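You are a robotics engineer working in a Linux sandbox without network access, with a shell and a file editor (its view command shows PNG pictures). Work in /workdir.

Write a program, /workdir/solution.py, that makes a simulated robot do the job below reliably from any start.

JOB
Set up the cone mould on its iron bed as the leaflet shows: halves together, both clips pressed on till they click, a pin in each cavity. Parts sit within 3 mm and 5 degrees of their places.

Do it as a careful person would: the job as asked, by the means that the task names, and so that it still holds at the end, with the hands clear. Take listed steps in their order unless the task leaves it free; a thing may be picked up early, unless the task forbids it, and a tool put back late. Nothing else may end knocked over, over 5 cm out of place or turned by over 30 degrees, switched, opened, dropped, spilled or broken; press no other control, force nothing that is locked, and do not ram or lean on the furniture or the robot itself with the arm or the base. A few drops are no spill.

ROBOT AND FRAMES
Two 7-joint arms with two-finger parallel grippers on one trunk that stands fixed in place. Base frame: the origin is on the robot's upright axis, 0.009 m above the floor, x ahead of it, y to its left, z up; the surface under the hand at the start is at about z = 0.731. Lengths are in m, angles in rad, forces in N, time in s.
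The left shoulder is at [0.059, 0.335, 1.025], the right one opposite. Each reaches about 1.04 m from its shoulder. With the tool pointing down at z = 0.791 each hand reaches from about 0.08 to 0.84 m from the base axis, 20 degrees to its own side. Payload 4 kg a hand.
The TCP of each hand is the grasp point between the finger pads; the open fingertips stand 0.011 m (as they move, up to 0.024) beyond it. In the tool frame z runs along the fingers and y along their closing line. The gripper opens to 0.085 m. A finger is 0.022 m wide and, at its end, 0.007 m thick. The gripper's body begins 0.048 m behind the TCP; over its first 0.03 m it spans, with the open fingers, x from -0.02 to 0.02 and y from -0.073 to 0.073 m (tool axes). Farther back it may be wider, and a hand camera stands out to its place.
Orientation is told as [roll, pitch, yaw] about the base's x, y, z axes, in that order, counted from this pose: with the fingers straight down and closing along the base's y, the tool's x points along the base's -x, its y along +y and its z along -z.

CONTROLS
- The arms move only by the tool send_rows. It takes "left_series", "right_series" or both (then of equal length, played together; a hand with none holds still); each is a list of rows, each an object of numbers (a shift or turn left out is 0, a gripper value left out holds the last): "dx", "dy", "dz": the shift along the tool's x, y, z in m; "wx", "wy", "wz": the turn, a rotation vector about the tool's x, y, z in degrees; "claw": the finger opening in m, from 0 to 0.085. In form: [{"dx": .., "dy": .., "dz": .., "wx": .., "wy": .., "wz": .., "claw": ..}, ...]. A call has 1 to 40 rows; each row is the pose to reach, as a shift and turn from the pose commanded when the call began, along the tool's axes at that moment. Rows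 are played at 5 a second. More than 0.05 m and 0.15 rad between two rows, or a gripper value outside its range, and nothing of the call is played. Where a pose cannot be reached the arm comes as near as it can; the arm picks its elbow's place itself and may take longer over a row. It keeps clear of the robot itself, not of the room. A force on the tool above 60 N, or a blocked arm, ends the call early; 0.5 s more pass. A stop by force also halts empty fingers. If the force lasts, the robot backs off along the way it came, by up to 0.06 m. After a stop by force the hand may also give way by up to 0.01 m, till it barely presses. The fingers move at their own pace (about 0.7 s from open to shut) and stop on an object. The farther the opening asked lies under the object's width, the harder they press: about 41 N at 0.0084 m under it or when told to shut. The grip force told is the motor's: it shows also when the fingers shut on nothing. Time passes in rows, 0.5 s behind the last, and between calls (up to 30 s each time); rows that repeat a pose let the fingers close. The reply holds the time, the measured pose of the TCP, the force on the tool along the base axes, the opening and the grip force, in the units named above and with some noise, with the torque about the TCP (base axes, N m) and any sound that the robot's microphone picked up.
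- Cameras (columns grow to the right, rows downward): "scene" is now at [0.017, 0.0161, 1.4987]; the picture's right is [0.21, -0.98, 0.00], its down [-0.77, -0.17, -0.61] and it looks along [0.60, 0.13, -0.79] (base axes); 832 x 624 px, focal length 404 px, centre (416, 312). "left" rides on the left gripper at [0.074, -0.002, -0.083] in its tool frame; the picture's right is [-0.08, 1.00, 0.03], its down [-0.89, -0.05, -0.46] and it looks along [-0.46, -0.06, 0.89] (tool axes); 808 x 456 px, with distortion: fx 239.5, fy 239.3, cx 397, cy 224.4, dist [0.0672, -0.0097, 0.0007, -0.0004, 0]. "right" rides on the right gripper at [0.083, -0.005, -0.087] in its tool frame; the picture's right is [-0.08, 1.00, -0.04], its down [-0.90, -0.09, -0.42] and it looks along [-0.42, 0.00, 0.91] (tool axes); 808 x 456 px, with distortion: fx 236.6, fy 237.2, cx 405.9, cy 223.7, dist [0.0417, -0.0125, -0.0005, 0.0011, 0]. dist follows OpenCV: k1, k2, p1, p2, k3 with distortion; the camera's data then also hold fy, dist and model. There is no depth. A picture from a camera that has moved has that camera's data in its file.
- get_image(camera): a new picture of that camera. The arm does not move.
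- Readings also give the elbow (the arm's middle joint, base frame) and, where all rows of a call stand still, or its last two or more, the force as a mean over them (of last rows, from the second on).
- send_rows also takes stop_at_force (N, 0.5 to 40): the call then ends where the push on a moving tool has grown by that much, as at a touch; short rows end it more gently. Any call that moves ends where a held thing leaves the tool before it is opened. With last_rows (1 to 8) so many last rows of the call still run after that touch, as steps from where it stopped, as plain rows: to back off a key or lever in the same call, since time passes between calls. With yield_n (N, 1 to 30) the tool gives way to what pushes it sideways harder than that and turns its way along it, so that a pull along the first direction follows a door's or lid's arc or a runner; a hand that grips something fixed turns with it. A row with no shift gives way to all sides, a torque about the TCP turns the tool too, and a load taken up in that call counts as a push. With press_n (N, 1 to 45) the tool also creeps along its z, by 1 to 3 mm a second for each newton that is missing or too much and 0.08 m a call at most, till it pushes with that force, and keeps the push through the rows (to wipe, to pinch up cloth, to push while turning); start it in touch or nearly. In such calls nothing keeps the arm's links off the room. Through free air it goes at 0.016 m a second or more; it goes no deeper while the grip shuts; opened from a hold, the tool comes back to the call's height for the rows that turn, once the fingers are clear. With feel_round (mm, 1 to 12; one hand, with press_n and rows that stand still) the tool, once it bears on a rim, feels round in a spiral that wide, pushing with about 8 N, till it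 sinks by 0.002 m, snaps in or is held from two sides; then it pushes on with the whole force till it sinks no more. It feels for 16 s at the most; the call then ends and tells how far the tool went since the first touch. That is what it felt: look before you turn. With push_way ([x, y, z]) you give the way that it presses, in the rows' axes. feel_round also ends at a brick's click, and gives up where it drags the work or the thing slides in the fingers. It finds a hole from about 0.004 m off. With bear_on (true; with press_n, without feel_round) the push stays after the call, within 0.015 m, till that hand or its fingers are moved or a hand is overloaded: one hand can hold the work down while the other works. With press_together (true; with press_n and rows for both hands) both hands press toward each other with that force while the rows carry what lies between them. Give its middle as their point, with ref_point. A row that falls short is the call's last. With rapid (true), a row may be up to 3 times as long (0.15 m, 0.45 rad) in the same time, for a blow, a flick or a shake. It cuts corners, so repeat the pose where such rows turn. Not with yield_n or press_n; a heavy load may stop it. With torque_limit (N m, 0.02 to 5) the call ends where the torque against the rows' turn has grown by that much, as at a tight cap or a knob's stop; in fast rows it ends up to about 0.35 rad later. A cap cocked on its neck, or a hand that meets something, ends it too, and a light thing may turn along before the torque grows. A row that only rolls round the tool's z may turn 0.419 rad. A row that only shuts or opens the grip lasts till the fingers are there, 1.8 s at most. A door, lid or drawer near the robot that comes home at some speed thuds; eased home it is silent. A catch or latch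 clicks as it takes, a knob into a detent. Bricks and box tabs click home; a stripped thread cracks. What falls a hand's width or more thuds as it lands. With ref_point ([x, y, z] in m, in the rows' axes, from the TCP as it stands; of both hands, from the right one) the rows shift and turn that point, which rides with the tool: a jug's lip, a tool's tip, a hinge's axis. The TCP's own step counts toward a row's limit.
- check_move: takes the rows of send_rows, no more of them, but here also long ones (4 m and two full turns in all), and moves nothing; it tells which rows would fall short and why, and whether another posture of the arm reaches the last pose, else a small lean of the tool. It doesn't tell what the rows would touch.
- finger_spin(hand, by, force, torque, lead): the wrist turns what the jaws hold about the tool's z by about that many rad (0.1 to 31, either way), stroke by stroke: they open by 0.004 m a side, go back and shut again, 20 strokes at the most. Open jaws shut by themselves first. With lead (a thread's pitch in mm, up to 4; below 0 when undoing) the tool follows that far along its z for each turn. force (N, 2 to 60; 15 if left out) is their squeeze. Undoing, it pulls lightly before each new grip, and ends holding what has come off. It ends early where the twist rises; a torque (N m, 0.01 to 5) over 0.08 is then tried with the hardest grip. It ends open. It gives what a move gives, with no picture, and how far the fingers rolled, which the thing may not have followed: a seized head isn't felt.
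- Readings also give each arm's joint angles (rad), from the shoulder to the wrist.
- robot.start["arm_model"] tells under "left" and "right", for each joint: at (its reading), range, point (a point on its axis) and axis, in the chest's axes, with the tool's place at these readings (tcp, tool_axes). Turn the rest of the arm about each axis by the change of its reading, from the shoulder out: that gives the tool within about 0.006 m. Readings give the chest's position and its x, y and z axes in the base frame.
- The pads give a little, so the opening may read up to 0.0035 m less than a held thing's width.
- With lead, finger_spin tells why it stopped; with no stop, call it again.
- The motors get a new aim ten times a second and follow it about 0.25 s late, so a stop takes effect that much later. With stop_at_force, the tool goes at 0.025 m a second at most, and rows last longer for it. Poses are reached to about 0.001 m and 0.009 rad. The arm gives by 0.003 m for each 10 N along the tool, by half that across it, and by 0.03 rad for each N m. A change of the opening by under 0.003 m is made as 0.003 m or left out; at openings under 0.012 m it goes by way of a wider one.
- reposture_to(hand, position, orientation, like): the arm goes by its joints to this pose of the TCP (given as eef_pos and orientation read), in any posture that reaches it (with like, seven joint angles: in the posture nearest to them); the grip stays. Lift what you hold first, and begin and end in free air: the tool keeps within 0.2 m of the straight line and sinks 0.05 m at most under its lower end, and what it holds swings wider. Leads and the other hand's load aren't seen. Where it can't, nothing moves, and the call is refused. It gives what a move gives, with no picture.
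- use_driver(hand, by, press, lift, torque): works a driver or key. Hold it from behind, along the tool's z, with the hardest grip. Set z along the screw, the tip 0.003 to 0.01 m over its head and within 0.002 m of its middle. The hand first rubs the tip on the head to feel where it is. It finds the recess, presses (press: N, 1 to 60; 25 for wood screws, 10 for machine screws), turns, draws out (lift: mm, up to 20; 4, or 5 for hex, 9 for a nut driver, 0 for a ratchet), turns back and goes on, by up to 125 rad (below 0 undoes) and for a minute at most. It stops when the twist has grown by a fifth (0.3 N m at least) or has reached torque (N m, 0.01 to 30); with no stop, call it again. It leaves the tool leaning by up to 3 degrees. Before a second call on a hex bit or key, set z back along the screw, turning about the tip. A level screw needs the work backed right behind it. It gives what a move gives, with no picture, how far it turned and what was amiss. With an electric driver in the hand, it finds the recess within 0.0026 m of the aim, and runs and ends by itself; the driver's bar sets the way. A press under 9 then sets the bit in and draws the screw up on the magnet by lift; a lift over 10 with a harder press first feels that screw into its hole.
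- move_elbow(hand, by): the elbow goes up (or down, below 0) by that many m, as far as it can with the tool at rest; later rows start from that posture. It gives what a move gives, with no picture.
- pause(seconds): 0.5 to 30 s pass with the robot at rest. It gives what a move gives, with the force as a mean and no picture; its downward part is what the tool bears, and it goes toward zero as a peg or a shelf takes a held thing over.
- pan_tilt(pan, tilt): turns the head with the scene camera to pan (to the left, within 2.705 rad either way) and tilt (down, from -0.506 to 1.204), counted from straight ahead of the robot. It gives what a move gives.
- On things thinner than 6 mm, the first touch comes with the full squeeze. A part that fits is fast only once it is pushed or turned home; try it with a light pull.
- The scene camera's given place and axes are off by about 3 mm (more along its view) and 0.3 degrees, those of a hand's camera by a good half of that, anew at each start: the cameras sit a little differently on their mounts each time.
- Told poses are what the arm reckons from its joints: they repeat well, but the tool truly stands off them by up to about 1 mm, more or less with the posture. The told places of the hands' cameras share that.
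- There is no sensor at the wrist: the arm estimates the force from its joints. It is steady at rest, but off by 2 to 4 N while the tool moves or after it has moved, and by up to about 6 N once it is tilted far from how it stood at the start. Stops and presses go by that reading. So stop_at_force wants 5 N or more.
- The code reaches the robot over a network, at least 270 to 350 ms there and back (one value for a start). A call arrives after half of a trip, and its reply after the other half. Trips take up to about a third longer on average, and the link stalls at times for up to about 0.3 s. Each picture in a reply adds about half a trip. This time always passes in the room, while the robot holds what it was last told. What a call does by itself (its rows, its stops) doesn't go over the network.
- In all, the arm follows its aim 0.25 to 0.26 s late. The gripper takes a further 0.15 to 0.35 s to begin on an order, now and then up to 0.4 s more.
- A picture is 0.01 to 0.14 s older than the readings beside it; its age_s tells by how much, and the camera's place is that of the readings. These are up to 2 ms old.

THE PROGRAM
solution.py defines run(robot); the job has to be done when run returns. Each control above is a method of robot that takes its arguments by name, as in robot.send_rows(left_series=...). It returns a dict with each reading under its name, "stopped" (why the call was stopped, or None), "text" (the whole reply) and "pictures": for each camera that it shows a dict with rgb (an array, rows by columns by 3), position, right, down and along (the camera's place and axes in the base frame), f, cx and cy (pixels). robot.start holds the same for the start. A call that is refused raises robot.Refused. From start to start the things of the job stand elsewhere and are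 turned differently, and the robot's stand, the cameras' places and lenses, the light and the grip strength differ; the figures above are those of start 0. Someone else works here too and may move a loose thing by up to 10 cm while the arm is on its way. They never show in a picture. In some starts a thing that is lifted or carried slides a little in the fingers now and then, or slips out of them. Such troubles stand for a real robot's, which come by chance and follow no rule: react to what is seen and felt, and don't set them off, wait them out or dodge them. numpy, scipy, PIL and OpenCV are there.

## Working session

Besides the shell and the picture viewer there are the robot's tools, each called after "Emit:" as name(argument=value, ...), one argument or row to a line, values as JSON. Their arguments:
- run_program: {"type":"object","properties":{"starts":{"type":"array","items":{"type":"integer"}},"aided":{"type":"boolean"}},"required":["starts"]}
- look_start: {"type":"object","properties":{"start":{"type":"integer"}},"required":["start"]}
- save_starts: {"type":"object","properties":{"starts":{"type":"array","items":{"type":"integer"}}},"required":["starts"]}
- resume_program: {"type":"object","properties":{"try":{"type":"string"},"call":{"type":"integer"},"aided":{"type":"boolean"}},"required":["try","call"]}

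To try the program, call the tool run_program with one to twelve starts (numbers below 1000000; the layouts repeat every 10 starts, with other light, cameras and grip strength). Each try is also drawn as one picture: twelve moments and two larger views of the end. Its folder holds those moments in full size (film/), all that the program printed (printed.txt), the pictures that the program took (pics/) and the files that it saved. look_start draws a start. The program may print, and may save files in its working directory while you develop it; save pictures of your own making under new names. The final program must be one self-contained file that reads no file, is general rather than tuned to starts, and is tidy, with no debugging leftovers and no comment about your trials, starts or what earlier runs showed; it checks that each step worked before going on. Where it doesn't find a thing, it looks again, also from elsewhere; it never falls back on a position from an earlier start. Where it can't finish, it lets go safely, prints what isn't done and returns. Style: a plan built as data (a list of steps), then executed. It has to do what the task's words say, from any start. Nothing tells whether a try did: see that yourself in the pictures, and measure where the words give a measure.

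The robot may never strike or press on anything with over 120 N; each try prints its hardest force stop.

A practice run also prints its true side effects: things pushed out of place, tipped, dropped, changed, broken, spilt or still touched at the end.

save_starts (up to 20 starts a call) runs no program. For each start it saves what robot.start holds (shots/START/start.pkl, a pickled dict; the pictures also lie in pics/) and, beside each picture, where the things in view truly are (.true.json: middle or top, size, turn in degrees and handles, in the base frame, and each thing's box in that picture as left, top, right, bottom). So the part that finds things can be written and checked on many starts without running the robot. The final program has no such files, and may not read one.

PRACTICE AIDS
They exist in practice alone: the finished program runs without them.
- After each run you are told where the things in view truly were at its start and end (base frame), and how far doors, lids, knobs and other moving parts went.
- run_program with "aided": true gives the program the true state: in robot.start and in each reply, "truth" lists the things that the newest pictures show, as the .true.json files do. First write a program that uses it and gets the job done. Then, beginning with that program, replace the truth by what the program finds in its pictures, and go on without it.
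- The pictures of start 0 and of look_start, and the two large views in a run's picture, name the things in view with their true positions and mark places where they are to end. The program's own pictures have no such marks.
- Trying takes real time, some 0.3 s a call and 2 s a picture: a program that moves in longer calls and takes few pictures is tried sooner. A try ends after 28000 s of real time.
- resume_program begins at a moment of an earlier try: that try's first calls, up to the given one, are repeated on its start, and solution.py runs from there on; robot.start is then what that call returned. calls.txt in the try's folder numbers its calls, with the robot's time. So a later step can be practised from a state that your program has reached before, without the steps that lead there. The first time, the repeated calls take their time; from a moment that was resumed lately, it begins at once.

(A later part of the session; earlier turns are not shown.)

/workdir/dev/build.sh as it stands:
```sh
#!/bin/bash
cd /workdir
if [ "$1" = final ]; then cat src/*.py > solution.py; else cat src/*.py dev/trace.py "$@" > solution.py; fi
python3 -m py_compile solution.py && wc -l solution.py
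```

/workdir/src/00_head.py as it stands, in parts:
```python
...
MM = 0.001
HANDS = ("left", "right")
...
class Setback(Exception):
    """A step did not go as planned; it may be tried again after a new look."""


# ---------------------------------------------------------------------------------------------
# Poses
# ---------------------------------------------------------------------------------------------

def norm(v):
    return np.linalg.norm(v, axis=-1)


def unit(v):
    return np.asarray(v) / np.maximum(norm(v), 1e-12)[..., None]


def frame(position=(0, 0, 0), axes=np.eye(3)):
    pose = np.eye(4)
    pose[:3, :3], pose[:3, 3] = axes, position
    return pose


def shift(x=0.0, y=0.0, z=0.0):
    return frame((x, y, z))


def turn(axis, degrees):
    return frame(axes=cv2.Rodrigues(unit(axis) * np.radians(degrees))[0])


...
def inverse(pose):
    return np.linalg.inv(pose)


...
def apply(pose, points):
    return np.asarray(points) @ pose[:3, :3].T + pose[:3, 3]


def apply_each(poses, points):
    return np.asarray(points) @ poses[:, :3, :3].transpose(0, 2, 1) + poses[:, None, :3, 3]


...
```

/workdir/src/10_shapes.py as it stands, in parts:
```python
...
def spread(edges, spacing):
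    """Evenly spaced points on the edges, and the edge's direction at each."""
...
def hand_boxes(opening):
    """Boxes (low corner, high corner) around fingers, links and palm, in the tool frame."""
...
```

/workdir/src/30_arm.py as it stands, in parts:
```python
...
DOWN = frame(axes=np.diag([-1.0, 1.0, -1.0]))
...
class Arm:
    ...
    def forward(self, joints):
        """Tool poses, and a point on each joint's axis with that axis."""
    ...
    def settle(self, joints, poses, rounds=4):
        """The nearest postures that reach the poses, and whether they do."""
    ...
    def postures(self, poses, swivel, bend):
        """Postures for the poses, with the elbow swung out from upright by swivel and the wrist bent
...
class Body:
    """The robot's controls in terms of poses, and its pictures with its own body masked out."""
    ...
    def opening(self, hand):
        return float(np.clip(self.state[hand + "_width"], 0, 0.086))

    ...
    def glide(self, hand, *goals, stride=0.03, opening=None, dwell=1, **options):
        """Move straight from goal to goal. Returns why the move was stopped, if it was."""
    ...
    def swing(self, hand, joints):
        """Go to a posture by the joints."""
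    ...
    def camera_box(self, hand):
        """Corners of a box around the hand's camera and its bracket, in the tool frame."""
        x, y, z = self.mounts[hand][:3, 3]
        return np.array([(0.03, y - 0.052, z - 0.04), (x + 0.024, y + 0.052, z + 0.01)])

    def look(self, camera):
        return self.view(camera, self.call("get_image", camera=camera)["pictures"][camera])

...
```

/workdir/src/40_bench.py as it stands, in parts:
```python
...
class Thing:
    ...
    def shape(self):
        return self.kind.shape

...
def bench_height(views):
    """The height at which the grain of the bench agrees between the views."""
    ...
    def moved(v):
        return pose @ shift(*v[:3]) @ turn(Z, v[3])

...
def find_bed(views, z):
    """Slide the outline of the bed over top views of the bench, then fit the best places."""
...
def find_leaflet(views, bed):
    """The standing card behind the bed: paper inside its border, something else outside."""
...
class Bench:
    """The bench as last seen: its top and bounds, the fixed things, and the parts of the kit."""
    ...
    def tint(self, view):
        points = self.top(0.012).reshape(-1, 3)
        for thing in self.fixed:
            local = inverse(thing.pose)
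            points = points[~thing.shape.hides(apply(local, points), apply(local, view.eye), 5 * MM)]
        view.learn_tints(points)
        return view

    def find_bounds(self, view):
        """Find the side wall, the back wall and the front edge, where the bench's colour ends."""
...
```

```bash
cd /workdir; cat > src/50_space.py <<'E'
# ---------------------------------------------------------------------------------------------
# Free space and ways through it
# ---------------------------------------------------------------------------------------------

def box_skin(low, high, spacing):
    axes = [np.linspace(a, b, int((b - a) / spacing) + 2) for a, b in zip(low, high)]
    points = np.stack(np.meshgrid(*axes), -1).reshape(-1, 3)
    return points[((points == low) | (points == high)).any(1)]


def finger_points(opening):
    return np.vstack([box_skin(*hand_boxes(opening)[i], 4 * MM) for i in (0, 1, 5, 6)])


def palm_points(opening):
    return np.vstack([box_skin(*corners, 13 * MM) for corners in np.delete(hand_boxes(opening), (0, 1, 5, 6), 0)])


def skin(shape):
    """Points all over a shape."""
    edges = [(piece[a], piece[b]) for piece in shape.pieces for a, b, _ in ConvexHull(piece).simplices]
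    points = np.vstack([shape.corners, spread(edges, 5 * MM)[0]])
    return points[np.unique(np.rint(points / (4 * MM)), axis=0, return_index=True)[1]]


class Space:
    """Distances to the things on the bench, each taken as solid down to the bench, and to the walls."""

    LEVELS = np.r_[0:90:2, 90:420:15] * MM

    def __init__(self, bench, things):
        self.bench = bench
        self.to_map = shift(-bench.left, -bench.front) @ inverse(bench.bed.pose)
        self.extent = np.array([bench.right + 0.25 - bench.left, bench.back - bench.front])
        heights = np.zeros((self.extent / MM).astype(int), np.float32)
        for thing in things:
            for piece in thing.shape.pieces:
                self.draw(heights, apply(self.to_map @ thing.pose, piece))
        clutter = np.zeros_like(heights)
        spots = apply(self.to_map, bench.clutter)
        clutter[self.cells(spots, heights.shape)] = spots[:, 2]
        heights = np.maximum(heights, cv2.dilate(clutter, np.ones((5, 5), np.uint8)))
        self.gaps = np.empty((len(self.LEVELS), *heights.shape), np.uint8)
        below = np.full(heights.shape, 255, np.uint8)
        for i, (z, rise) in enumerate(zip(self.LEVELS, np.diff(self.LEVELS, prepend=0))):
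            beside = cv2.distanceTransform((heights <= z).astype(np.uint8), cv2.DIST_L2, 5)
            self.gaps[i] = below = np.minimum(cv2.convertScaleAbs(np.minimum(beside, 200), alpha=2),
                                              cv2.add(below, round(2 * rise / MM)))

    @staticmethod
    def cells(points, shape):
        return tuple(np.clip(np.rint(points[..., i] / MM).astype(int), 0, shape[i] - 1) for i in (0, 1))

    def draw(self, heights, corners):
        rows, columns = (slice(cells.min(), cells.max() + 1) for cells in self.cells(corners, heights.shape))
        spots = np.moveaxis(np.mgrid[rows, columns], 0, -1) * MM
        faces = np.unique(ConvexHull(corners).equations.round(7), axis=0)
        up = np.where(np.abs(faces[:, 2]) < 1e-6, 1e-6, faces[:, 2])
        crossings = (0.3 * MM - spots @ faces[:, :2].T - faces[:, 3]) / up
        top, bottom = crossings[..., up > 0].min(-1), crossings[..., up < 0].max(-1)
        heights[rows, columns] = np.maximum(heights[rows, columns], np.where(top >= bottom, top, 0))

    def gap(self, points):
        """Distance from each point to the nearest thing or wall; the bench top does not count."""
        points = apply(self.to_map, points)
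        layer = np.clip(np.searchsorted(self.LEVELS, points[..., 2]) - 1, 0, None)
        things = (self.gaps[(layer, *self.cells(points, self.gaps.shape[1:]))] - 1.0) * (MM / 2)
        things += np.maximum(points[..., 2] - self.LEVELS[-1], 0)
        return np.minimum(things, np.minimum(points[..., 0], self.extent[1] - points[..., 1]) - 0.008)

    def least_gap(self, poses, points):
        batches = np.array_split(poses, len(poses) // 200 + 1)
        return np.concatenate([self.gap(apply_each(batch, points)).min(1) for batch in batches])

    def least_height(self, poses, points):
        return (poses[:, 2, :3] @ points.T).min(1) + poses[:, 2, 3] - self.bench.z


def other_hand(hand):
    return HANDS[1 - HANDS.index(hand)]


def tool_pose(x, y, z, yaw, tilt):
    """At yaw 180 the camera is on the far side; tilt swings the fingers toward the camera's side."""
    return shift(x, y, z) @ turn(Z, yaw) @ turn(Y, tilt) @ DOWN


PARKED = {"left": tool_pose(0.33, 0.31, 1.08, 150, 10), "right": tool_pose(0.33, -0.42, 1.08, -150, 10)}


def shortfall(value, wanted):
    """0 where the value is as large as wanted, rising to 1 where it is zero."""
    return np.maximum(1 - value / wanted, 0) ** 2


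class Pilot:
    """Chooses postures and takes the arms from one to the next without touching anything."""

    STYLES = np.array(list(itertools.product((-45, -20, 0, 20, 45), (1, -1))))

    def __init__(self, body):
        self.body = body
        self.parked = {hand: body.arms[hand].postures(PARKED[hand][None], np.array([5]), np.array([1]))[0][0]
                       for hand in HANDS}

    def bulk_points(self, hand, opening):
        return np.vstack([palm_points(opening), box_skin(*self.body.camera_box(hand), 15 * MM)])

    def arm_gap(self, hand, joints, space, others):
        """Least distance of the links from the room, the head's post and the other arm in the posture others."""
        centres, radii = self.body.arms[hand].balls(joints)
        post = norm(centres[..., :2]) - 0.09
        gaps = np.minimum(np.minimum(space.gap(centres), centres[..., 2] - space.bench.z), post)
        other = self.body.arms[other_hand(hand)]
        balls, sizes = other.balls([others])
        gripper = apply(other.forward([others])[0][0], [(0.02, 0, -0.06)])
        apart = norm(centres[:, :, None] - np.vstack([balls[0], gripper])) - np.r_[sizes, 0.11]
        return (np.minimum(gaps, apart.min(-1)) - radii).min(1)

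    def stances(self, hand, poses, rise, space):
        """For each pose and each style of posture, its cost and the posture at rise above that pose."""
        arm, count = self.body.arms[hand], len(self.STYLES)
        swivel, bend = np.tile(self.STYLES, (len(poses), 1)).T
        poses = np.repeat(poses, count, axis=0)
        costs, raised = np.full(len(poses), np.inf), np.zeros((len(poses), 7))
        if len(poses):
            low, fine = arm.postures(poses, swivel, bend)
            fine &= arm.room(low) > 0.12
            if fine.any():
                low = low[fine]
                high, reached = arm.settle(low, shift(z=rise) @ poses[fine])
                room = np.minimum(arm.room(low), arm.room(high))
                gap = np.minimum(*(self.arm_gap(hand, q, space, self.parked[other_hand(hand)]) for q in (low, high)))
                drift = np.abs(high - low).max(1)
                cost = (3 * shortfall(room, 0.5) + 3 * shortfall(gap, 0.06) + shortfall(np.abs(low[:, 5]), 0.5)
                        + drift + 0.3 * (swivel[fine] / 45) ** 2)
                costs[fine] = np.where(reached & (room > 0.12) & (gap > 0.012) & (drift < 0.7), cost, np.inf)
                raised[fine] = high
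        return costs.reshape(-1, count), raised.reshape(-1, count, 7)

    def way_gaps(self, hand, joints, space, points):
        """For each posture of a way, how far arm, hand and load stay from everything."""
        poses = self.body.arms[hand].forward(joints)[0]
        return np.min([space.least_gap(poses, points), space.least_height(poses, points),
                       self.arm_gap(hand, joints, space, self.body.joints(other_hand(hand)))], axis=0)

    def ways(self, hand, start, goal, space, points):
        """Free ways from one posture to another, each with the gap that it keeps at every step.

        The joints turn evenly while the TCP keeps to a straight line or to a bow above or beside it."""
        arm = self.body.arms[hand]
        ends = arm.forward([start, goal])[0][:, :3, 3]
        count = int(max(8, np.abs(goal - start).max() / 0.1, norm(ends[1] - ends[0]) / 0.025))
        first, last = np.minimum(self.way_gaps(hand, np.array([start, goal]), space, points) - 3 * MM, 0.015)
        open_air = np.array([0.5, 0.4 * arm.shoulder[1], 0]) - ends.mean(0) * (1, 1, 0)
        for rise, pull in ((0, 0), (0.03, 0), (0.07, 0), (0.05, 0.5), (0.13, 0), (0.13, 0.6), (0.22, 0.3), (0.22, 1)):
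            share = np.linspace(0, 1, count + int(rise / 0.012) + 1)[:, None]
            joints = start + share * (goal - start)
            poses = arm.forward(joints)[0]
            bow = 1 - np.abs(2 * share - 1) ** 3
            poses[:, :3, 3] = ends[0] + share * (ends[1] - ends[0]) + bow * (rise * Z + pull * open_air)
            joints, reached = arm.settle(joints, poses, 6)
            wanted = np.interp(share[:, 0], (0, 0.3, 0.7, 1), (first, 0.015, 0.015, last))
            if reached.all() and self.passable(hand, joints, space, points, wanted):
                yield joints, poses, wanted

    def passable(self, hand, joints, space, points, wanted):
        room = self.body.arms[hand].room(joints)
        return (room.min() >= min(0.04, room[0] - 0.01) and np.abs(np.diff(joints, axis=0)).max() < 0.35
                and (self.way_gaps(hand, joints, space, points) >= wanted).all())

    def travel(self, hand, goal, space, load=np.zeros((0, 3))):
        """Take the arm to a posture. load is the points of what it holds, in the tool frame."""
        body, arm = self.body, self.body.arms[hand]
        start = body.joints(hand)
        points = np.vstack([finger_points(body.opening(hand))[::3], self.bulk_points(hand, body.opening(hand)), load])
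        way = next(self.ways(hand, start, goal, space, points), None)
        if way is None:
            raise NoWay(f"the {hand} arm has no free way")
        joints, poses, wanted = way
        followed = [start]
        for pose in poses[1:]:
            followed.append(arm.settle(followed[-1][None], pose[None], 3)[0][0])
        followed = np.array(followed)
        astray = np.abs(followed[-1] - goal).max()
        if (astray < 0.8 and self.passable(hand, followed, space, points, wanted)
                and self.passable(hand, np.linspace(followed[-1], goal, 5), space, points, wanted[-1])):
            stopped = body.glide(hand, *poses[1:], stride=0.04) or (astray > 0.15 and body.swing(hand, goal))
        else:
            stopped = self.swing_along(hand, joints, space, points, wanted)
        if stopped:
            raise Setback(f"the {hand} arm was stopped on its way: {stopped}")

    def swing_along(self, hand, joints, space, points, wanted):
        """Follow a way by the joints, in as few stretches as keep close to it."""
        arm, here = self.body.arms[hand], 0
        places = arm.forward(joints)[0][:, :3, 3]
        while here < len(joints) - 1:
            for there in range(len(joints) - 1, here, -1):
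                stretch = np.linspace(joints[here], joints[there], there - here + 1)
                close = norm(arm.forward(stretch)[0][:, :3, 3] - places[here:there + 1]).max() < 0.04
                if close and self.passable(hand, stretch, space, points, wanted[here:there + 1]):
                    break
            stopped = self.body.swing(hand, joints[there])
            if stopped:
                return stopped
            here = there
        return None


E
python3 - <<'E'
s=open('/workdir/src/00_head.py').read()
s=s.replace('''after a new look."""

''','''after a new look."""


class NoWay(Setback):
    """An arm cannot get to a posture; nothing has moved."""

''')
open('/workdir/src/00_head.py','w').write(s)
E
cat > dev/x3.py <<'E'
def run(robot):
    import sys
    out=sys.stdout; sys.stdout=open('log.txt','w')
    b=Body(robot); P=Pilot(b)
    pickle.dump({k:v for k,v in robot.start.items()},open('start.pkl','wb'))
    for h in HANDS: b.swing(h,P.parked[h])
    vs=[b.look('scene')]
    for h,spots in (('left',[(.45,.28),(.74,.30),(.68,.03)]),('right',[(.48,-.38),(.72,-.25),(.42,-.06)])):
        for x,y in spots:
            b.glide(h,tool_pose(x,y,1.04,180,25),stride=0.045); vs.append(b.look(h))
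        b.glide(h,PARKED[h],stride=0.045)
    pose,size,q=find_bed(vs,bench_height(vs))
    B=Bench(pose,size);B.find_bounds(vs[0])
    for v in vs:B.tint(v)
    B.fixed.append(find_leaflet(vs,pose))
    sp=Space(B,B.fixed)
    for h in HANDS:
        for yaw,tilt,d in ((180,25,.2),(180,55,.2),(230,10,.19),(270,25,.22),(130,40,.19),(90,20,.22),(180,0,.17)):
            T=tool_pose(0,0,0,yaw,tilt)
            T[:3,3]=apply(pose,(0,-0.015,0.01))-apply(T,b.mounts[h][:3,3]+d*unit([-0.33,0,1]))
            c,q=P.stances(h,T[None],0,sp)
            c=c[0]+0.3*np.abs(q[0]-b.joints(h)).max(1)
            if np.isfinite(c.min()) and sp.least_gap(T[None],P.bulk_points(h,.085))[0]>0.01:
                try: P.travel(h,q[0,c.argmin()],sp); b.look(h)
                except Setback as e: print(e,file=out)
        P.travel(h,P.parked[h],sp)
    sys.stdout.close(); sys.stdout=out
E
dev/build.sh dev/x3.py
```

```text
1247 solution.py
```

Emit:
run_program(
  starts=[20,21,22,23,24,27,29],
)

```text
start 20: the program crashed; ended at 141 s after 53 calls; force stops 0; side effects: none; picture: runs/006_start20/film.png
truly, at the start (base frame, m): dark mould half middle [0.476, -0.156, 0.755], turned 55.0 degrees; pale mould half middle [0.82, 0.22, 0.755], turned 81.0 degrees; piercing pin middle [0.503, 0.12, 0.746], turned 167.0 degrees; piercing pin middle [0.528, 0.264, 0.746], turned -68.0 degrees; piercing pin middle [0.716, -0.022, 0.746], turned 125.0 degrees; piercing pin middle [0.619, 0.11, 0.746], turned -76.0 degrees; red spring clip middle [0.715, -0.184, 0.739], turned 167.0 degrees; red spring clip middle [0.779, -0.032, 0.739], turned 0.0 degrees; ring burr middle [0.561, -0.5, 0.742], turned -110.0 degrees; burr spindle middle [0.697, -0.516, 0.81],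 turned -91.0 degrees; powder drawer middle [0.593, -0.649, 0.749], turned -79.0 degrees
truly, at the end (base frame, m): dark mould half middle [0.476, -0.156, 0.755], turned 55.0 degrees; pale mould half middle [0.82, 0.22, 0.755], turned 81.0 degrees; piercing pin middle [0.503, 0.12, 0.746], turned 167.0 degrees; piercing pin middle [0.528, 0.264, 0.746], turned -68.0 degrees; piercing pin middle [0.716, -0.022, 0.746], turned 125.0 degrees; piercing pin middle [0.619, 0.11, 0.746], turned -76.0 degrees; red spring clip middle [0.715, -0.184, 0.739], turned 167.0 degrees; red spring clip middle [0.779, -0.032, 0.739], turned 0.0 degrees; mould leaflet middle [0.931, -0.112, 0.857], turned -85.0 degrees; ring burr middle [0.561, -0.5, 0.742], turned -110.0 degrees; burr spindle middle [0.697, -0.516, 0.81], turned -91.0 degrees
Traceback (most recent call last):
  File "solution.py", line 1246, in run
    P.travel(h,P.parked[h],sp)
    ~~~~~~~~^^^^^^^^^^^^^^^^^^
  File "solution.py", line 1167, in travel
    raise NoWay(f"the {hand} arm has no free way")
<run_path>.NoWay: the right arm has no free way

start 21: the program ran to its end; ended at 127 s after 49 calls; force stops 0; side effects: none; picture: runs/006_start21/film.png
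truly, at the start (base frame, m): dark mould half middle [0.457, 0.092, 0.754], turned -95.0 degrees; pale mould half middle [0.675, -0.144, 0.754], turned -117.0 degrees; piercing pin middle [0.689, 0.32, 0.746], turned 127.0 degrees; piercing pin middle [0.497, 0.326, 0.746], turned 148.0 degrees; piercing pin middle [0.63, 0.134, 0.746], turned 81.0 degrees; piercing pin middle [0.584, 0.198, 0.746], turned 88.0 degrees; red spring clip middle [0.735, -0.006, 0.739], turned 95.0 degrees; red spring clip middle [0.51, -0.144, 0.739], turned -89.0 degrees
truly, at the end (base frame, m): dark mould half middle [0.457, 0.092, 0.754], turned -95.0 degrees; pale mould half middle [0.675, -0.144, 0.754], turned -117.0 degrees; piercing pin middle [0.689, 0.32, 0.746], turned 127.0 degrees; piercing pin middle [0.497, 0.326, 0.746], turned 148.0 degrees; piercing pin middle [0.63, 0.134, 0.746], turned 81.0 degrees; piercing pin middle [0.584, 0.198, 0.746], turned 88.0 degrees; red spring clip middle [0.735, -0.006, 0.739], turned 95.0 degrees; red spring clip middle [0.51, -0.144, 0.739], turned -89.0 degrees; ring burr middle [0.498, -0.469, 0.743], turned -144.0 degrees; powder drawer middle [0.598, -0.533, 0.748], turned -54.0 degrees
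the right arm has no free way

start 22: the program crashed; ended at 145 s after 56 calls; force stops 0; side effects: none; picture: runs/006_start22/film.png
truly, at the start (base frame, m): dark mould half middle [0.465, -0.27, 0.762], turned 18.0 degrees; pale mould half middle [0.735, 0.054, 0.762], turned -57.0 degrees; piercing pin middle [0.487, -0.036, 0.754], turned -156.0 degrees; piercing pin middle [0.929, 0.168, 0.754], turned 81.0 degrees; piercing pin middle [0.518, 0.054, 0.754], turned 5.0 degrees; piercing pin middle [0.752, -0.093, 0.754], turned 10.0 degrees; red spring clip middle [0.63, -0.273, 0.747], turned -155.0 degrees; red spring clip middle [0.608, -0.392, 0.747], turned 19.0 degrees; ring burr middle [0.546, -0.49, 0.75], turned -119.0 degrees; burr spindle middle [0.696, -0.535, 0.815], turned -93.0 degrees; powder drawer middle [0.539, -0.619, 0.756], turned -146.0 degrees
truly, at the end (base frame, m): dark mould half middle [0.465, -0.27, 0.762], turned 18.0 degrees; pale mould half middle [0.735, 0.054, 0.762], turned -57.0 degrees; piercing pin middle [0.487, -0.036, 0.754], turned -156.0 degrees; piercing pin middle [0.929, 0.168, 0.754], turned 81.0 degrees; piercing pin middle [0.518, 0.054, 0.754], turned 5.0 degrees; piercing pin middle [0.752, -0.093, 0.754], turned 10.0 degrees; red spring clip middle [0.63, -0.273, 0.747], turned -155.0 degrees; red spring clip middle [0.608, -0.392, 0.747], turned 19.0 degrees; mould leaflet middle [0.937, -0.114, 0.878], turned -96.0 degrees; ring burr middle [0.546, -0.49, 0.75], turned -119.0 degrees; burr spindle middle [0.696, -0.535, 0.815], turned -93.0 degrees
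Traceback (most recent call last):
  File "solution.py", line 1246, in run
    P.travel(h,P.parked[h],sp)
    ~~~~~~~~^^^^^^^^^^^^^^^^^^
  File "solution.py", line 1167, in travel
    raise NoWay(f"the {hand} arm has no free way")
<run_path>.NoWay: the right arm has no free way

start 23: the program ran to its end; ended at 146 s after 56 calls; force stops 0; side effects: none; picture: runs/006_start23/film.png
truly, at the start (base frame, m): dark mould half middle [0.651, 0.041, 0.753], turned 121.0 degrees; pale mould half middle [0.925, 0.491, 0.753], turned -27.0 degrees; piercing pin middle [0.519, 0.263, 0.745], turned -92.0 degrees; piercing pin middle [0.593, 0.196, 0.745], turned 178.0 degrees; piercing pin middle [0.649, 0.339, 0.745], turned 154.0 degrees; piercing pin middle [0.572, 0.482, 0.745], turned 136.0 degrees; red spring clip middle [0.722, -0.102, 0.739], turned -157.0 degrees; red spring clip middle [0.605, -0.237, 0.739], turned -144.0 degrees; ring burr middle [0.72, -0.29, 0.742], turned -77.0 degrees
truly, at the end (base frame, m): dark mould half middle [0.652, 0.04, 0.753], turned 121.0 degrees; pale mould half middle [0.925, 0.491, 0.753], turned -27.0 degrees; piercing pin middle [0.519, 0.263, 0.745], turned -92.0 degrees; piercing pin middle [0.593, 0.196, 0.745], turned 178.0 degrees; piercing pin middle [0.649, 0.339, 0.745], turned 154.0 degrees; piercing pin middle [0.572, 0.482, 0.745], turned 136.0 degrees; red spring clip middle [0.722, -0.102, 0.739], turned -157.0 degrees; red spring clip middle [0.605, -0.237, 0.739], turned -144.0 degrees

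start 24: the program crashed; ended at 139 s after 53 calls; force stops 0; side effects: none; picture: runs/006_start24/film.png
truly, at the start (base frame, m): dark mould half middle [0.709, 0.095, 0.773], turned -22.0 degrees; pale mould half middle [0.763, -0.212, 0.773], turned 90.0 degrees; piercing pin middle [0.759, 0.249, 0.792], turned -40.0 degrees; piercing pin middle [0.843, 0.147, 0.765], turned -117.0 degrees; piercing pin middle [0.666, 0.311, 0.765], turned -93.0 degrees; piercing pin middle [0.829, -0.093, 0.765], turned 8.0 degrees; red spring clip middle [0.545, -0.205, 0.757], turned -136.0 degrees; red spring clip middle [0.639, -0.412, 0.757], turned 86.0 degrees
truly, at the end (base frame, m): dark mould half middle [0.709, 0.095, 0.773], turned -22.0 degrees; pale mould half middle [0.763, -0.212, 0.773], turned 90.0 degrees; piercing pin middle [0.759, 0.249, 0.792], turned -40.0 degrees; piercing pin middle [0.843, 0.147, 0.765], turned -117.0 degrees; piercing pin middle [0.666, 0.311, 0.765], turned -93.0 degrees; red spring clip middle [0.545, -0.205, 0.757], turned -136.0 degrees; red spring clip middle [0.639, -0.412, 0.757], turned 86.0 degrees; mould leaflet middle [0.97, -0.14, 0.884], turned -89.0 degrees; burr spindle middle [0.747, -0.479, 0.827], turned -90.0 degrees
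Traceback (most recent call last):
  File "solution.py", line 1246, in run
    P.travel(h,P.parked[h],sp)
    ~~~~~~~~^^^^^^^^^^^^^^^^^^
  File "solution.py", line 1167, in travel
    raise NoWay(f"the {hand} arm has no free way")
<run_path>.NoWay: the right arm has no free way

start 27: the program crashed; ended at 77 s after 31 calls; force stops 0; side effects: none; picture: runs/006_start27/film.png
truly, at the start (base frame, m): dark mould half middle [0.551, 0.27, 0.762], turned -6.0 degrees; pale mould half middle [0.43, -0.068, 0.762], turned -140.0 degrees; piercing pin middle [0.498, 0.396, 0.755], turned -114.0 degrees; piercing pin middle [0.525, 0.14, 0.755], turned -78.0 degrees; piercing pin middle [0.693, 0.338, 0.755], turned -59.0 degrees; piercing pin middle [0.614, 0.43, 0.755], turned -175.0 degrees; red spring clip middle [0.689, -0.166, 0.748], turned -122.0 degrees; red spring clip middle [0.76, -0.246, 0.748], turned -56.0 degrees; ring burr middle [0.627, -0.351, 0.752], turned -65.0 degrees; burr spindle middle [0.797, -0.321, 0.816], turned -85.0 degrees; mould leaflet middle [0.85, 0.104, 0.866], turned -78.0 degrees
truly, at the end (base frame, m): dark mould half middle [0.551, 0.27, 0.762], turned -6.0 degrees; pale mould half middle [0.43, -0.068, 0.762], turned -140.0 degrees; piercing pin middle [0.498, 0.396, 0.755], turned -114.0 degrees; piercing pin middle [0.525, 0.14, 0.755], turned -78.0 degrees; piercing pin middle [0.693, 0.338, 0.755], turned -59.0 degrees; piercing pin middle [0.614, 0.43, 0.755], turned -175.0 degrees; red spring clip middle [0.689, -0.166, 0.748], turned -122.0 degrees; red spring clip middle [0.76, -0.246, 0.748], turned -56.0 degrees; mould leaflet middle [0.85, 0.104, 0.866], turned -78.0 degrees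; ring burr middle [0.627, -0.351, 0.752], turned -65.0 degrees
the left arm has no free way
Traceback (most recent call last):
  File "solution.py", line 1246, in run
    P.travel(h,P.parked[h],sp)
    ~~~~~~~~^^^^^^^^^^^^^^^^^^
  File "solution.py", line 1167, in travel
    raise NoWay(f"the {hand} arm has no free way")
<run_path>.NoWay: the left arm has no free way

start 29: the program crashed; ended at 125 s after 47 calls; force stops 0; side effects: none; picture: runs/006_start29/film.png
truly, at the start (base frame, m): dark mould half middle [0.501, -0.106, 0.761], turned 162.0 degrees; pale mould half middle [0.692, -0.178, 0.761], turned 50.0 degrees; piercing pin middle [0.542, 0.079, 0.754], turned -52.0 degrees; piercing pin middle [0.694, 0.177, 0.754], turned -69.0 degrees; piercing pin middle [0.676, 0.1, 0.754], turned 49.0 degrees; piercing pin middle [0.785, 0.076, 0.754], turned 60.0 degrees; red spring clip middle [0.526, -0.029, 0.747], turned -170.0 degrees; red spring clip middle [0.71, -0.292, 0.747], turned -116.0 degrees; burr spindle middle [0.674, -0.486, 0.816], turned -97.0 degrees; ring burr middle [0.528, -0.523, 0.751], turned -55.0 degrees
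truly, at the end (base frame, m): dark mould half middle [0.467, -0.164, 0.761], turned 161.0 degrees; pale mould half middle [0.692, -0.178, 0.761], turned 50.0 degrees; piercing pin middle [0.542, 0.079, 0.754], turned -52.0 degrees; piercing pin middle [0.694, 0.177, 0.754], turned -69.0 degrees; piercing pin middle [0.676, 0.1, 0.754], turned 49.0 degrees; piercing pin middle [0.785, 0.076, 0.754], turned 60.0 degrees; red spring clip middle [0.526, -0.029, 0.747], turned -170.0 degrees; red spring clip middle [0.71, -0.292, 0.747], turned -116.0 degrees; mould leaflet middle [0.941, -0.087, 0.866], turned -92.0 degrees; burr spindle middle [0.674, -0.486, 0.816], turned -97.0 degrees
Traceback (most recent call last):
  File "solution.py", line 1246, in run
    P.travel(h,P.parked[h],sp)
    ~~~~~~~~^^^^^^^^^^^^^^^^^^
  File "solution.py", line 1167, in travel
    raise NoWay(f"the {hand} arm has no free way")
<run_path>.NoWay: the right arm has no free way
```

```bash
cd /workdir && ls -la . src dev runs | head -120 && cat src/00_head.py src/10_shapes.py
```

```text
.:
total 96
drwxr-xr-x  9 agent agent  4096 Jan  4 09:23 .
drwxr-xr-x 22 root  root   4096 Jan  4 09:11 ..
drwxr-xr-x  2 agent agent  4096 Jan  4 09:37 __pycache__
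drwxr-xr-x  2 agent agent  4096 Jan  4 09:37 dev
drwxr-xr-x  2 agent agent  4096 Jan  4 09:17 pics
drwxr-xr-x 22 agent agent  4096 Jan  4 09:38 runs
drwxr-xr-x 22 agent agent  4096 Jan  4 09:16 shots
-rw-r--r--  1 agent agent 60292 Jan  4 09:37 solution.py
drwxr-xr-x  2 agent agent  4096 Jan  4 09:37 src
drwxr-xr-x  3 agent agent  4096 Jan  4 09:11 start0

dev:
total 80
drwxr-xr-x 2 agent agent  4096 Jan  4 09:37 .
drwxr-xr-x 9 agent agent  4096 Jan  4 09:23 ..
-rw-r--r-- 1 agent agent  3129 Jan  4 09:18 base0.py
-rwxr-xr-x 1 agent agent   187 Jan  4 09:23 build.sh
-rw-r--r-- 1 agent agent  1724 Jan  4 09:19 ex1.py
-rw-r--r-- 1 agent agent  1035 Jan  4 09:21 ex2.py
-rw-r--r-- 1 agent agent  1306 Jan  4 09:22 ex3.py
-rw-r--r-- 1 agent agent  1566 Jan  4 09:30 ex4.py
-rw-r--r-- 1 agent agent  1679 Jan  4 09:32 ex5.py
-rw-r--r-- 1 agent agent 18028 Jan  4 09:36 found.pkl
-rw-r--r-- 1 agent agent  2244 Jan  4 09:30 lib.py
-rw-r--r-- 1 agent agent   664 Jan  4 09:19 mont.py
-rw-r--r-- 1 agent agent  1407 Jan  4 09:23 trace.py
-rw-r--r-- 1 agent agent  2350 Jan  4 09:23 x1.py
-rw-r--r-- 1 agent agent   809 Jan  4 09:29 x2.py
-rw-r--r-- 1 agent agent  1353 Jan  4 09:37 x3.py

runs:
total 88
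drwxr-xr-x 22 agent agent 4096 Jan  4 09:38 .
drwxr-xr-x  9 agent agent 4096 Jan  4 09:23 ..
drwxr-xr-x  3 agent agent 4096 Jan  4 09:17 002_start5
drwxr-xr-x  4 agent agent 4096 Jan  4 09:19 003_start15
drwxr-xr-x  4 agent agent 4096 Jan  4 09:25 004_start15
drwxr-xr-x  4 agent agent 4096 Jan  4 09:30 005_start0
drwxr-xr-x  4 agent agent 4096 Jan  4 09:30 005_start1
drwxr-xr-x  4 agent agent 4096 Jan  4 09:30 005_start2
drwxr-xr-x  4 agent agent 4096 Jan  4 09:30 005_start3
drwxr-xr-x  4 agent agent 4096 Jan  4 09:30 005_start4
drwxr-xr-x  4 agent agent 4096 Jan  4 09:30 005_start5
drwxr-xr-x  4 agent agent 4096 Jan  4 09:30 005_start6
drwxr-xr-x  4 agent agent 4096 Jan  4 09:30 005_start7
drwxr-xr-x  4 agent agent 4096 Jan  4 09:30 005_start8
drwxr-xr-x  4 agent agent 4096 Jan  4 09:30 005_start9
drwxr-xr-x  4 agent agent 4096 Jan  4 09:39 006_start20
drwxr-xr-x  4 agent agent 4096 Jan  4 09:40 006_start21
drwxr-xr-x  4 agent agent 4096 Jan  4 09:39 006_start22
drwxr-xr-x  4 agent agent 4096 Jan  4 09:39 006_start23
drwxr-xr-x  4 agent agent 4096 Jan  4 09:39 006_start24
drwxr-xr-x  4 agent agent 4096 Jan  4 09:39 006_start27
drwxr-xr-x  4 agent agent 4096 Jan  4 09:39 006_start29

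src:
total 76
drwxr-xr-x 2 agent agent  4096 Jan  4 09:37 .
drwxr-xr-x 9 agent agent  4096 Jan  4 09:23 ..
-rw-r--r-- 1 agent agent  2721 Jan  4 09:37 00_head.py
-rw-r--r-- 1 agent agent  8887 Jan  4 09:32 10_shapes.py
-rw-r--r-- 1 agent agent 10744 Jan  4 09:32 20_vision.py
-rw-r--r-- 1 agent agent  9905 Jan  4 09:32 30_arm.py
-rw-r--r-- 1 agent agent 14052 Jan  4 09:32 40_bench.py
-rw-r--r-- 1 agent agent 11223 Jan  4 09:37 50_space.py
"""Set up the cone mould on its iron bed: dark half, pale half, two clips, four pins.

The parts are found by matching their shapes to pictures, grips and arm postures are chosen against
a height map of the bench, and the job is a list of steps, each with a check that it has worked.
Lengths are in metres, poses are 4 x 4 matrices in the base frame, turns are in degrees.
"""
import itertools
from dataclasses import dataclass, field

import cv2
import numpy as np
from scipy import ndimage
from scipy.spatial import ConvexHull, cKDTree
from scipy.spatial.transform import Rotation

MM = 0.001
HANDS = ("left", "right")
X, Y, Z = np.eye(3)
PIXEL_ORIGIN = 0.5


class Setback(Exception):
    """A step did not go as planned; it may be tried again after a new look."""


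class NoWay(Setback):
    """An arm cannot get to a posture; nothing has moved."""


# ---------------------------------------------------------------------------------------------
# Poses
# ---------------------------------------------------------------------------------------------

def norm(v):
    return np.linalg.norm(v, axis=-1)


def unit(v):
    return np.asarray(v) / np.maximum(norm(v), 1e-12)[..., None]


def frame(position=(0, 0, 0), axes=np.eye(3)):
    pose = np.eye(4)
    pose[:3, :3], pose[:3, 3] = axes, position
    return pose


def shift(x=0.0, y=0.0, z=0.0):
    return frame((x, y, z))


def turn(axis, degrees):
    return frame(axes=cv2.Rodrigues(unit(axis) * np.radians(degrees))[0])


def nudge(six):
    """The pose made of a shift and a rotation vector."""
    return frame(six[:3], cv2.Rodrigues(np.array(six[3:6], float))[0])


def nudges(sixes):
    poses = np.tile(np.eye(4), (len(sixes), 1, 1))
    poses[:, :3, 3], poses[:, :3, :3] = sixes[:, :3], Rotation.from_rotvec(sixes[:, 3:6]).as_matrix()
    return poses


def enlarge(factor):
    return frame(axes=factor * np.eye(3))


def inverse(pose):
    return np.linalg.inv(pose)


def about(point, motion):
    """The motion, carried out about a point instead of the origin."""
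    return frame(point) @ motion @ frame(-np.asarray(point))


def apply(pose, points):
    return np.asarray(points) @ pose[:3, :3].T + pose[:3, 3]


def apply_each(poses, points):
    return np.asarray(points) @ poses[:, :3, :3].transpose(0, 2, 1) + poses[:, None, :3, 3]


def heading(v):
    return np.degrees(np.arctan2(v[1], v[0]))


def angle(a, b):
    return np.degrees(np.arccos(np.clip(unit(a) @ unit(b), -1, 1)))


def rotvec(axes):
    return Rotation.from_matrix(axes).as_rotvec()


def blend(a, b, share):
    """The pose that lies this share of the way from a to b."""
    step = inverse(a) @ b
    return a @ nudge(share * np.r_[step[:3, 3], rotvec(step[:3, :3])])


# ---------------------------------------------------------------------------------------------
# Shapes. Sizes are in mm for a kit of nominal size; each part's z points up once it is mounted,
# and its x runs along the mould. The bed's y points at its back fence, from the parting plane.
# ---------------------------------------------------------------------------------------------

HALF_LENGTH, HALF_THICK, HALF_HEIGHT = 170.0, 20.0, 46.0
CAVITIES = (-46.5, -15.5, 15.5, 46.5)
CLIP_SEATS = (-74.0, 74.0)
PLATE, FENCE = 10.0, 20.0


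def box(xs, ys, zs):
    return np.array(list(itertools.product(xs, ys, zs)), float)


def ring(radius, z, count=24):
    a = np.linspace(0, 2 * np.pi, count, endpoint=False)
    return np.c_[radius * np.cos(a), radius * np.sin(a), np.full(count, z)]


def level(outline, z):
    return np.c_[outline, np.full(len(outline), z)]


def prism(outline, z0, z1):
    return np.vstack([level(outline, z0), level(outline, z1)])


def chain(points):
    return list(zip(points[:-1], points[1:]))


def loop(points):
    return list(zip(points, np.roll(points, -1, axis=0)))


def prism_edges(outline, z0, z1):
    low, high = level(outline, z0), level(outline, z1)
    return loop(low) + loop(high) + list(zip(low, high))


def mirrored(outline):
    return [(-x, y) for x, y in reversed(outline)]


def spread(edges, spacing):
    """Evenly spaced points on the edges, and the edge's direction at each."""
    edges = np.asarray(edges).reshape(-1, 2, 3)
    along = edges[:, 1] - edges[:, 0]
    ends = np.cumsum(norm(along))
    stations = np.arange(spacing / 2, ends[-1], spacing)
    which = np.searchsorted(ends, stations)
    ways = unit(along[which])
    return edges[which, 1] - ways * (ends[which] - stations)[:, None], ways


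class Shape:
    """A solid made of convex pieces, with the edges that show in a picture.

    A round solid has no fixed edges: the outlines of its pieces are used."""

    def __init__(self, pieces, edges=None, size=1.0):
        self.pieces = [np.asarray(piece, float) * size * MM for piece in pieces]
        self.edges = None if edges is None else np.asarray(edges, float) * size * MM
        self.faces = [np.unique(ConvexHull(piece).equations.round(7), axis=0) for piece in self.pieces]
        self.corners = np.vstack(self.pieces)
        self.middle = (self.corners.min(0) + self.corners.max(0)) / 2
        self.radius = norm(self.corners - self.middle).max()

    def hides(self, points, eye, grow=-0.2 * MM):
        """Whether the solid lies between each point and the eye."""
        hidden = np.zeros(len(points), bool)
        for faces in self.faces:
            height = points @ faces[:, :3].T + faces[:, 3] - grow
            rate = (eye - points) @ faces[:, :3].T
            crossing = -height / np.where(np.abs(rate) < 1e-12, 1e-12, rate)
            enter = np.where(rate <= -1e-12, crossing, 0).max(1)
            leave = np.where(rate > -1e-12, crossing, 1).min(1)
            hidden |= np.maximum(enter, 0) < leave
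        return hidden

    def outline(self, eye):
        way = unit(self.middle - eye)
        across = np.linalg.svd(way[None])[2][1:]
        edges = []
        for piece in self.pieces:
            flat = (piece - eye) @ across.T / ((piece - eye) @ way)[:, None]
            edges += loop(piece[cv2.convexHull(flat.astype(np.float32), returnPoints=False)[:, 0]])
        return edges

    def seen_edges(self, eye, spacing):
        points, ways = spread(self.outline(eye) if self.edges is None else self.edges, spacing)
        shown = ~self.hides(points, eye)
        return points[shown], ways[shown]

    def depth(self, points):
        """About how far the points lie outside the solid; below zero inside."""
        return np.min([(points @ faces[:, :3].T + faces[:, 3]).max(-1) for faces in self.faces], axis=0)


def half_shape(size, dowels):
    end, side, top = HALF_LENGTH / 2, HALF_THICK / 2, HALF_HEIGHT
    arc = np.linspace(np.pi, 0, 9)

    def rim(radius, z):
        notches = [(x + radius * np.cos(a), radius * np.sin(a) - side) for x in CAVITIES for a in arc]
        return level([(end, -side), (end, side), (-end, side), (-end, -side)] + notches, z)

    upper, lower = rim(11.0, top), rim(3.5, 0)
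    uprights = [0, 1, 2, 3] + [4 + len(arc) * i + j for i in range(4) for j in (0, len(arc) - 1)]
    edges = loop(upper) + loop(lower) + [(lower[i], upper[i]) for i in uprights]
    pieces = [box((-end, end), (-side, side), (0, top))]
    if dowels:
        pieces += [box((x - 2.7, x + 2.7), (-side - 8.5, -side), (20.3, 25.7)) for x in CLIP_SEATS]
    return Shape(pieces, edges, size)


def clip_shape(size, inner=20.0, outer=22.8, knee=-23.5, foot=-29.7, tip=(24.0, 25.8), back=2.8):
    leg = [(outer, back), (outer, knee), (inner, knee), (inner, back)]
    flare = [(outer, knee), (tip[1], foot), (tip[0], foot), (inner, knee)]
    bridge = [(outer, back), (outer, 0), (-outer, 0), (-outer, back)]
    side = [(outer, back)] + flare + [(inner, 0)]
    order = [2, 0, 1]
    pieces = [prism(o, -8, 8)[:, order] for o in (bridge, leg, flare, mirrored(leg), mirrored(flare))]
    return Shape(pieces, np.array(prism_edges(side + mirrored(side), -8, 8))[..., order], size)


def pin_shape(size, handle=7.5, collar=12.75, plug=(10.5, 9.6), needle=(2.0, 1.3), zs=(27, 3, -5, -44)):
    profiles = [[(handle - 2, zs[0]), (handle, zs[0] - 2), (handle, zs[1])],
                [(collar, zs[1]), (collar, 0)],
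                [(plug[0], 0), (plug[1], zs[2])],
                [(needle[0], zs[2]), (needle[1], zs[3] + 4), (0.4, zs[3])]]
    return Shape([np.vstack([ring(r, z) for r, z in profile]) for profile in profiles], None, size)


def bed_shape(size, plate=PLATE, fence=FENCE, wide=99.0, front=-61.0, rear=32.0, inner=85.6, outer=97.0,
              stop=20.3, fence_rear=31.0, mouth=-45.0, flare=-31.5, lip=89.0, lug=121.0, lug_wide=12.0, lug_top=4.0):
    base = [(wide, front), (wide, rear), (-wide, rear), (-wide, front)]
    rail = [(outer, fence_rear), (outer, mouth), (lip, mouth), (inner, flare), (inner, stop)]
    ear = [(wide, -lug_wide), (lug, -lug_wide), (lug, lug_wide), (wide, lug_wide)]
    pieces = [prism(base, 0, plate), box((-outer, outer), (stop, fence_rear), (plate - 1, fence))]
    edges = prism_edges(base, 0, plate) + prism_edges(rail + mirrored(rail), plate, fence)
    for rail_side, ear_side in ((rail, ear), (mirrored(rail), mirrored(ear))):
        pieces += [prism(rail_side, plate - 1, fence), prism(ear_side, 0, lug_top)]
        edges += chain(level(ear_side, lug_top))
    return Shape(pieces, edges, size)


def rack_shape(size, wide=17.0, long=80.0, top=46.0):
    outline = [(wide, -long), (wide, long), (-wide, long), (-wide, -long)]
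    return Shape([prism(outline, 0, top)], prism_edges(outline, 0, top), size)


def leaflet_face(across, up):
    """Points on the leaflet's leaning front, which stands on the x axis."""
    return np.array([(x, 0.34 * v, 0.94 * v) for x in across for v in up])


def leaflet_shape(size):
    front = leaflet_face((-200, 200), (0, 268))[[0, 1, 3, 2]]
    return Shape([np.vstack([front, box((-200, 200), (183,), (0,))])], loop(front), size)


def fingertip(opening):
    """How far the fingertips stand beyond the TCP; they swing on a link as the jaws close."""
    return np.sqrt(0.0575 ** 2 - (opening / 2 - 0.0057) ** 2) - 0.033


def pad_shape(opening, dz=0.0, dy=0.0, wide=11.0, thick=7.5, long=37.5):
    """The two finger pads in the tool frame, with their straight edges."""
    tip, gap = fingertip(opening) / MM + dz, opening / 2 / MM + dy
    pieces, edges = [], []
    for side in (1, -1):
        face, back = side * gap, side * (gap + thick)
        pieces.append(box((-wide, wide), (face, back), (tip - long, tip)))
        edges += [((-wide, face, tip - 4), (-wide, face, tip - long + 2)),
                  ((3 - wide, face, tip), (wide - 3, face, tip)),
                  ((wide, face + side, tip), (wide, back - side, tip)),
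                  ((wide, back, tip - 2), (wide, back, tip - 9)),
                  ((-wide, face, tip - long), (-wide, face + 2 * side, tip - long))]
    return Shape(pieces, edges)


def hand_boxes(opening):
    """Boxes (low corner, high corner) around fingers, links and palm, in the tool frame."""
    tip, gap = fingertip(opening) / MM, opening / 2 / MM
    finger = [((-11, gap, tip - 38), (11, gap + 7.5, tip)),
              ((-8, gap + 7, tip - 40), (8, gap + 13, tip - 10)),
              ((-20, gap + 1, tip - 54), (20, gap + 15, tip - 38)),
              ((-14, gap + 7, tip - 62), (14, gap + 32, tip - 42)),
              ((-20, min(gap, 8 + gap / 3), -95), (20, 52 + gap / 2, tip - 54))]
    other = [((low[0], -high[1], low[2]), (high[0], -low[1], high[2])) for low, high in finger]
    palm = [((-31, -40, -95), (31, 40, -63)), ((-38, -42, -142), (38, 42, -90))]
    return np.array(finger + other + palm) * MM
```

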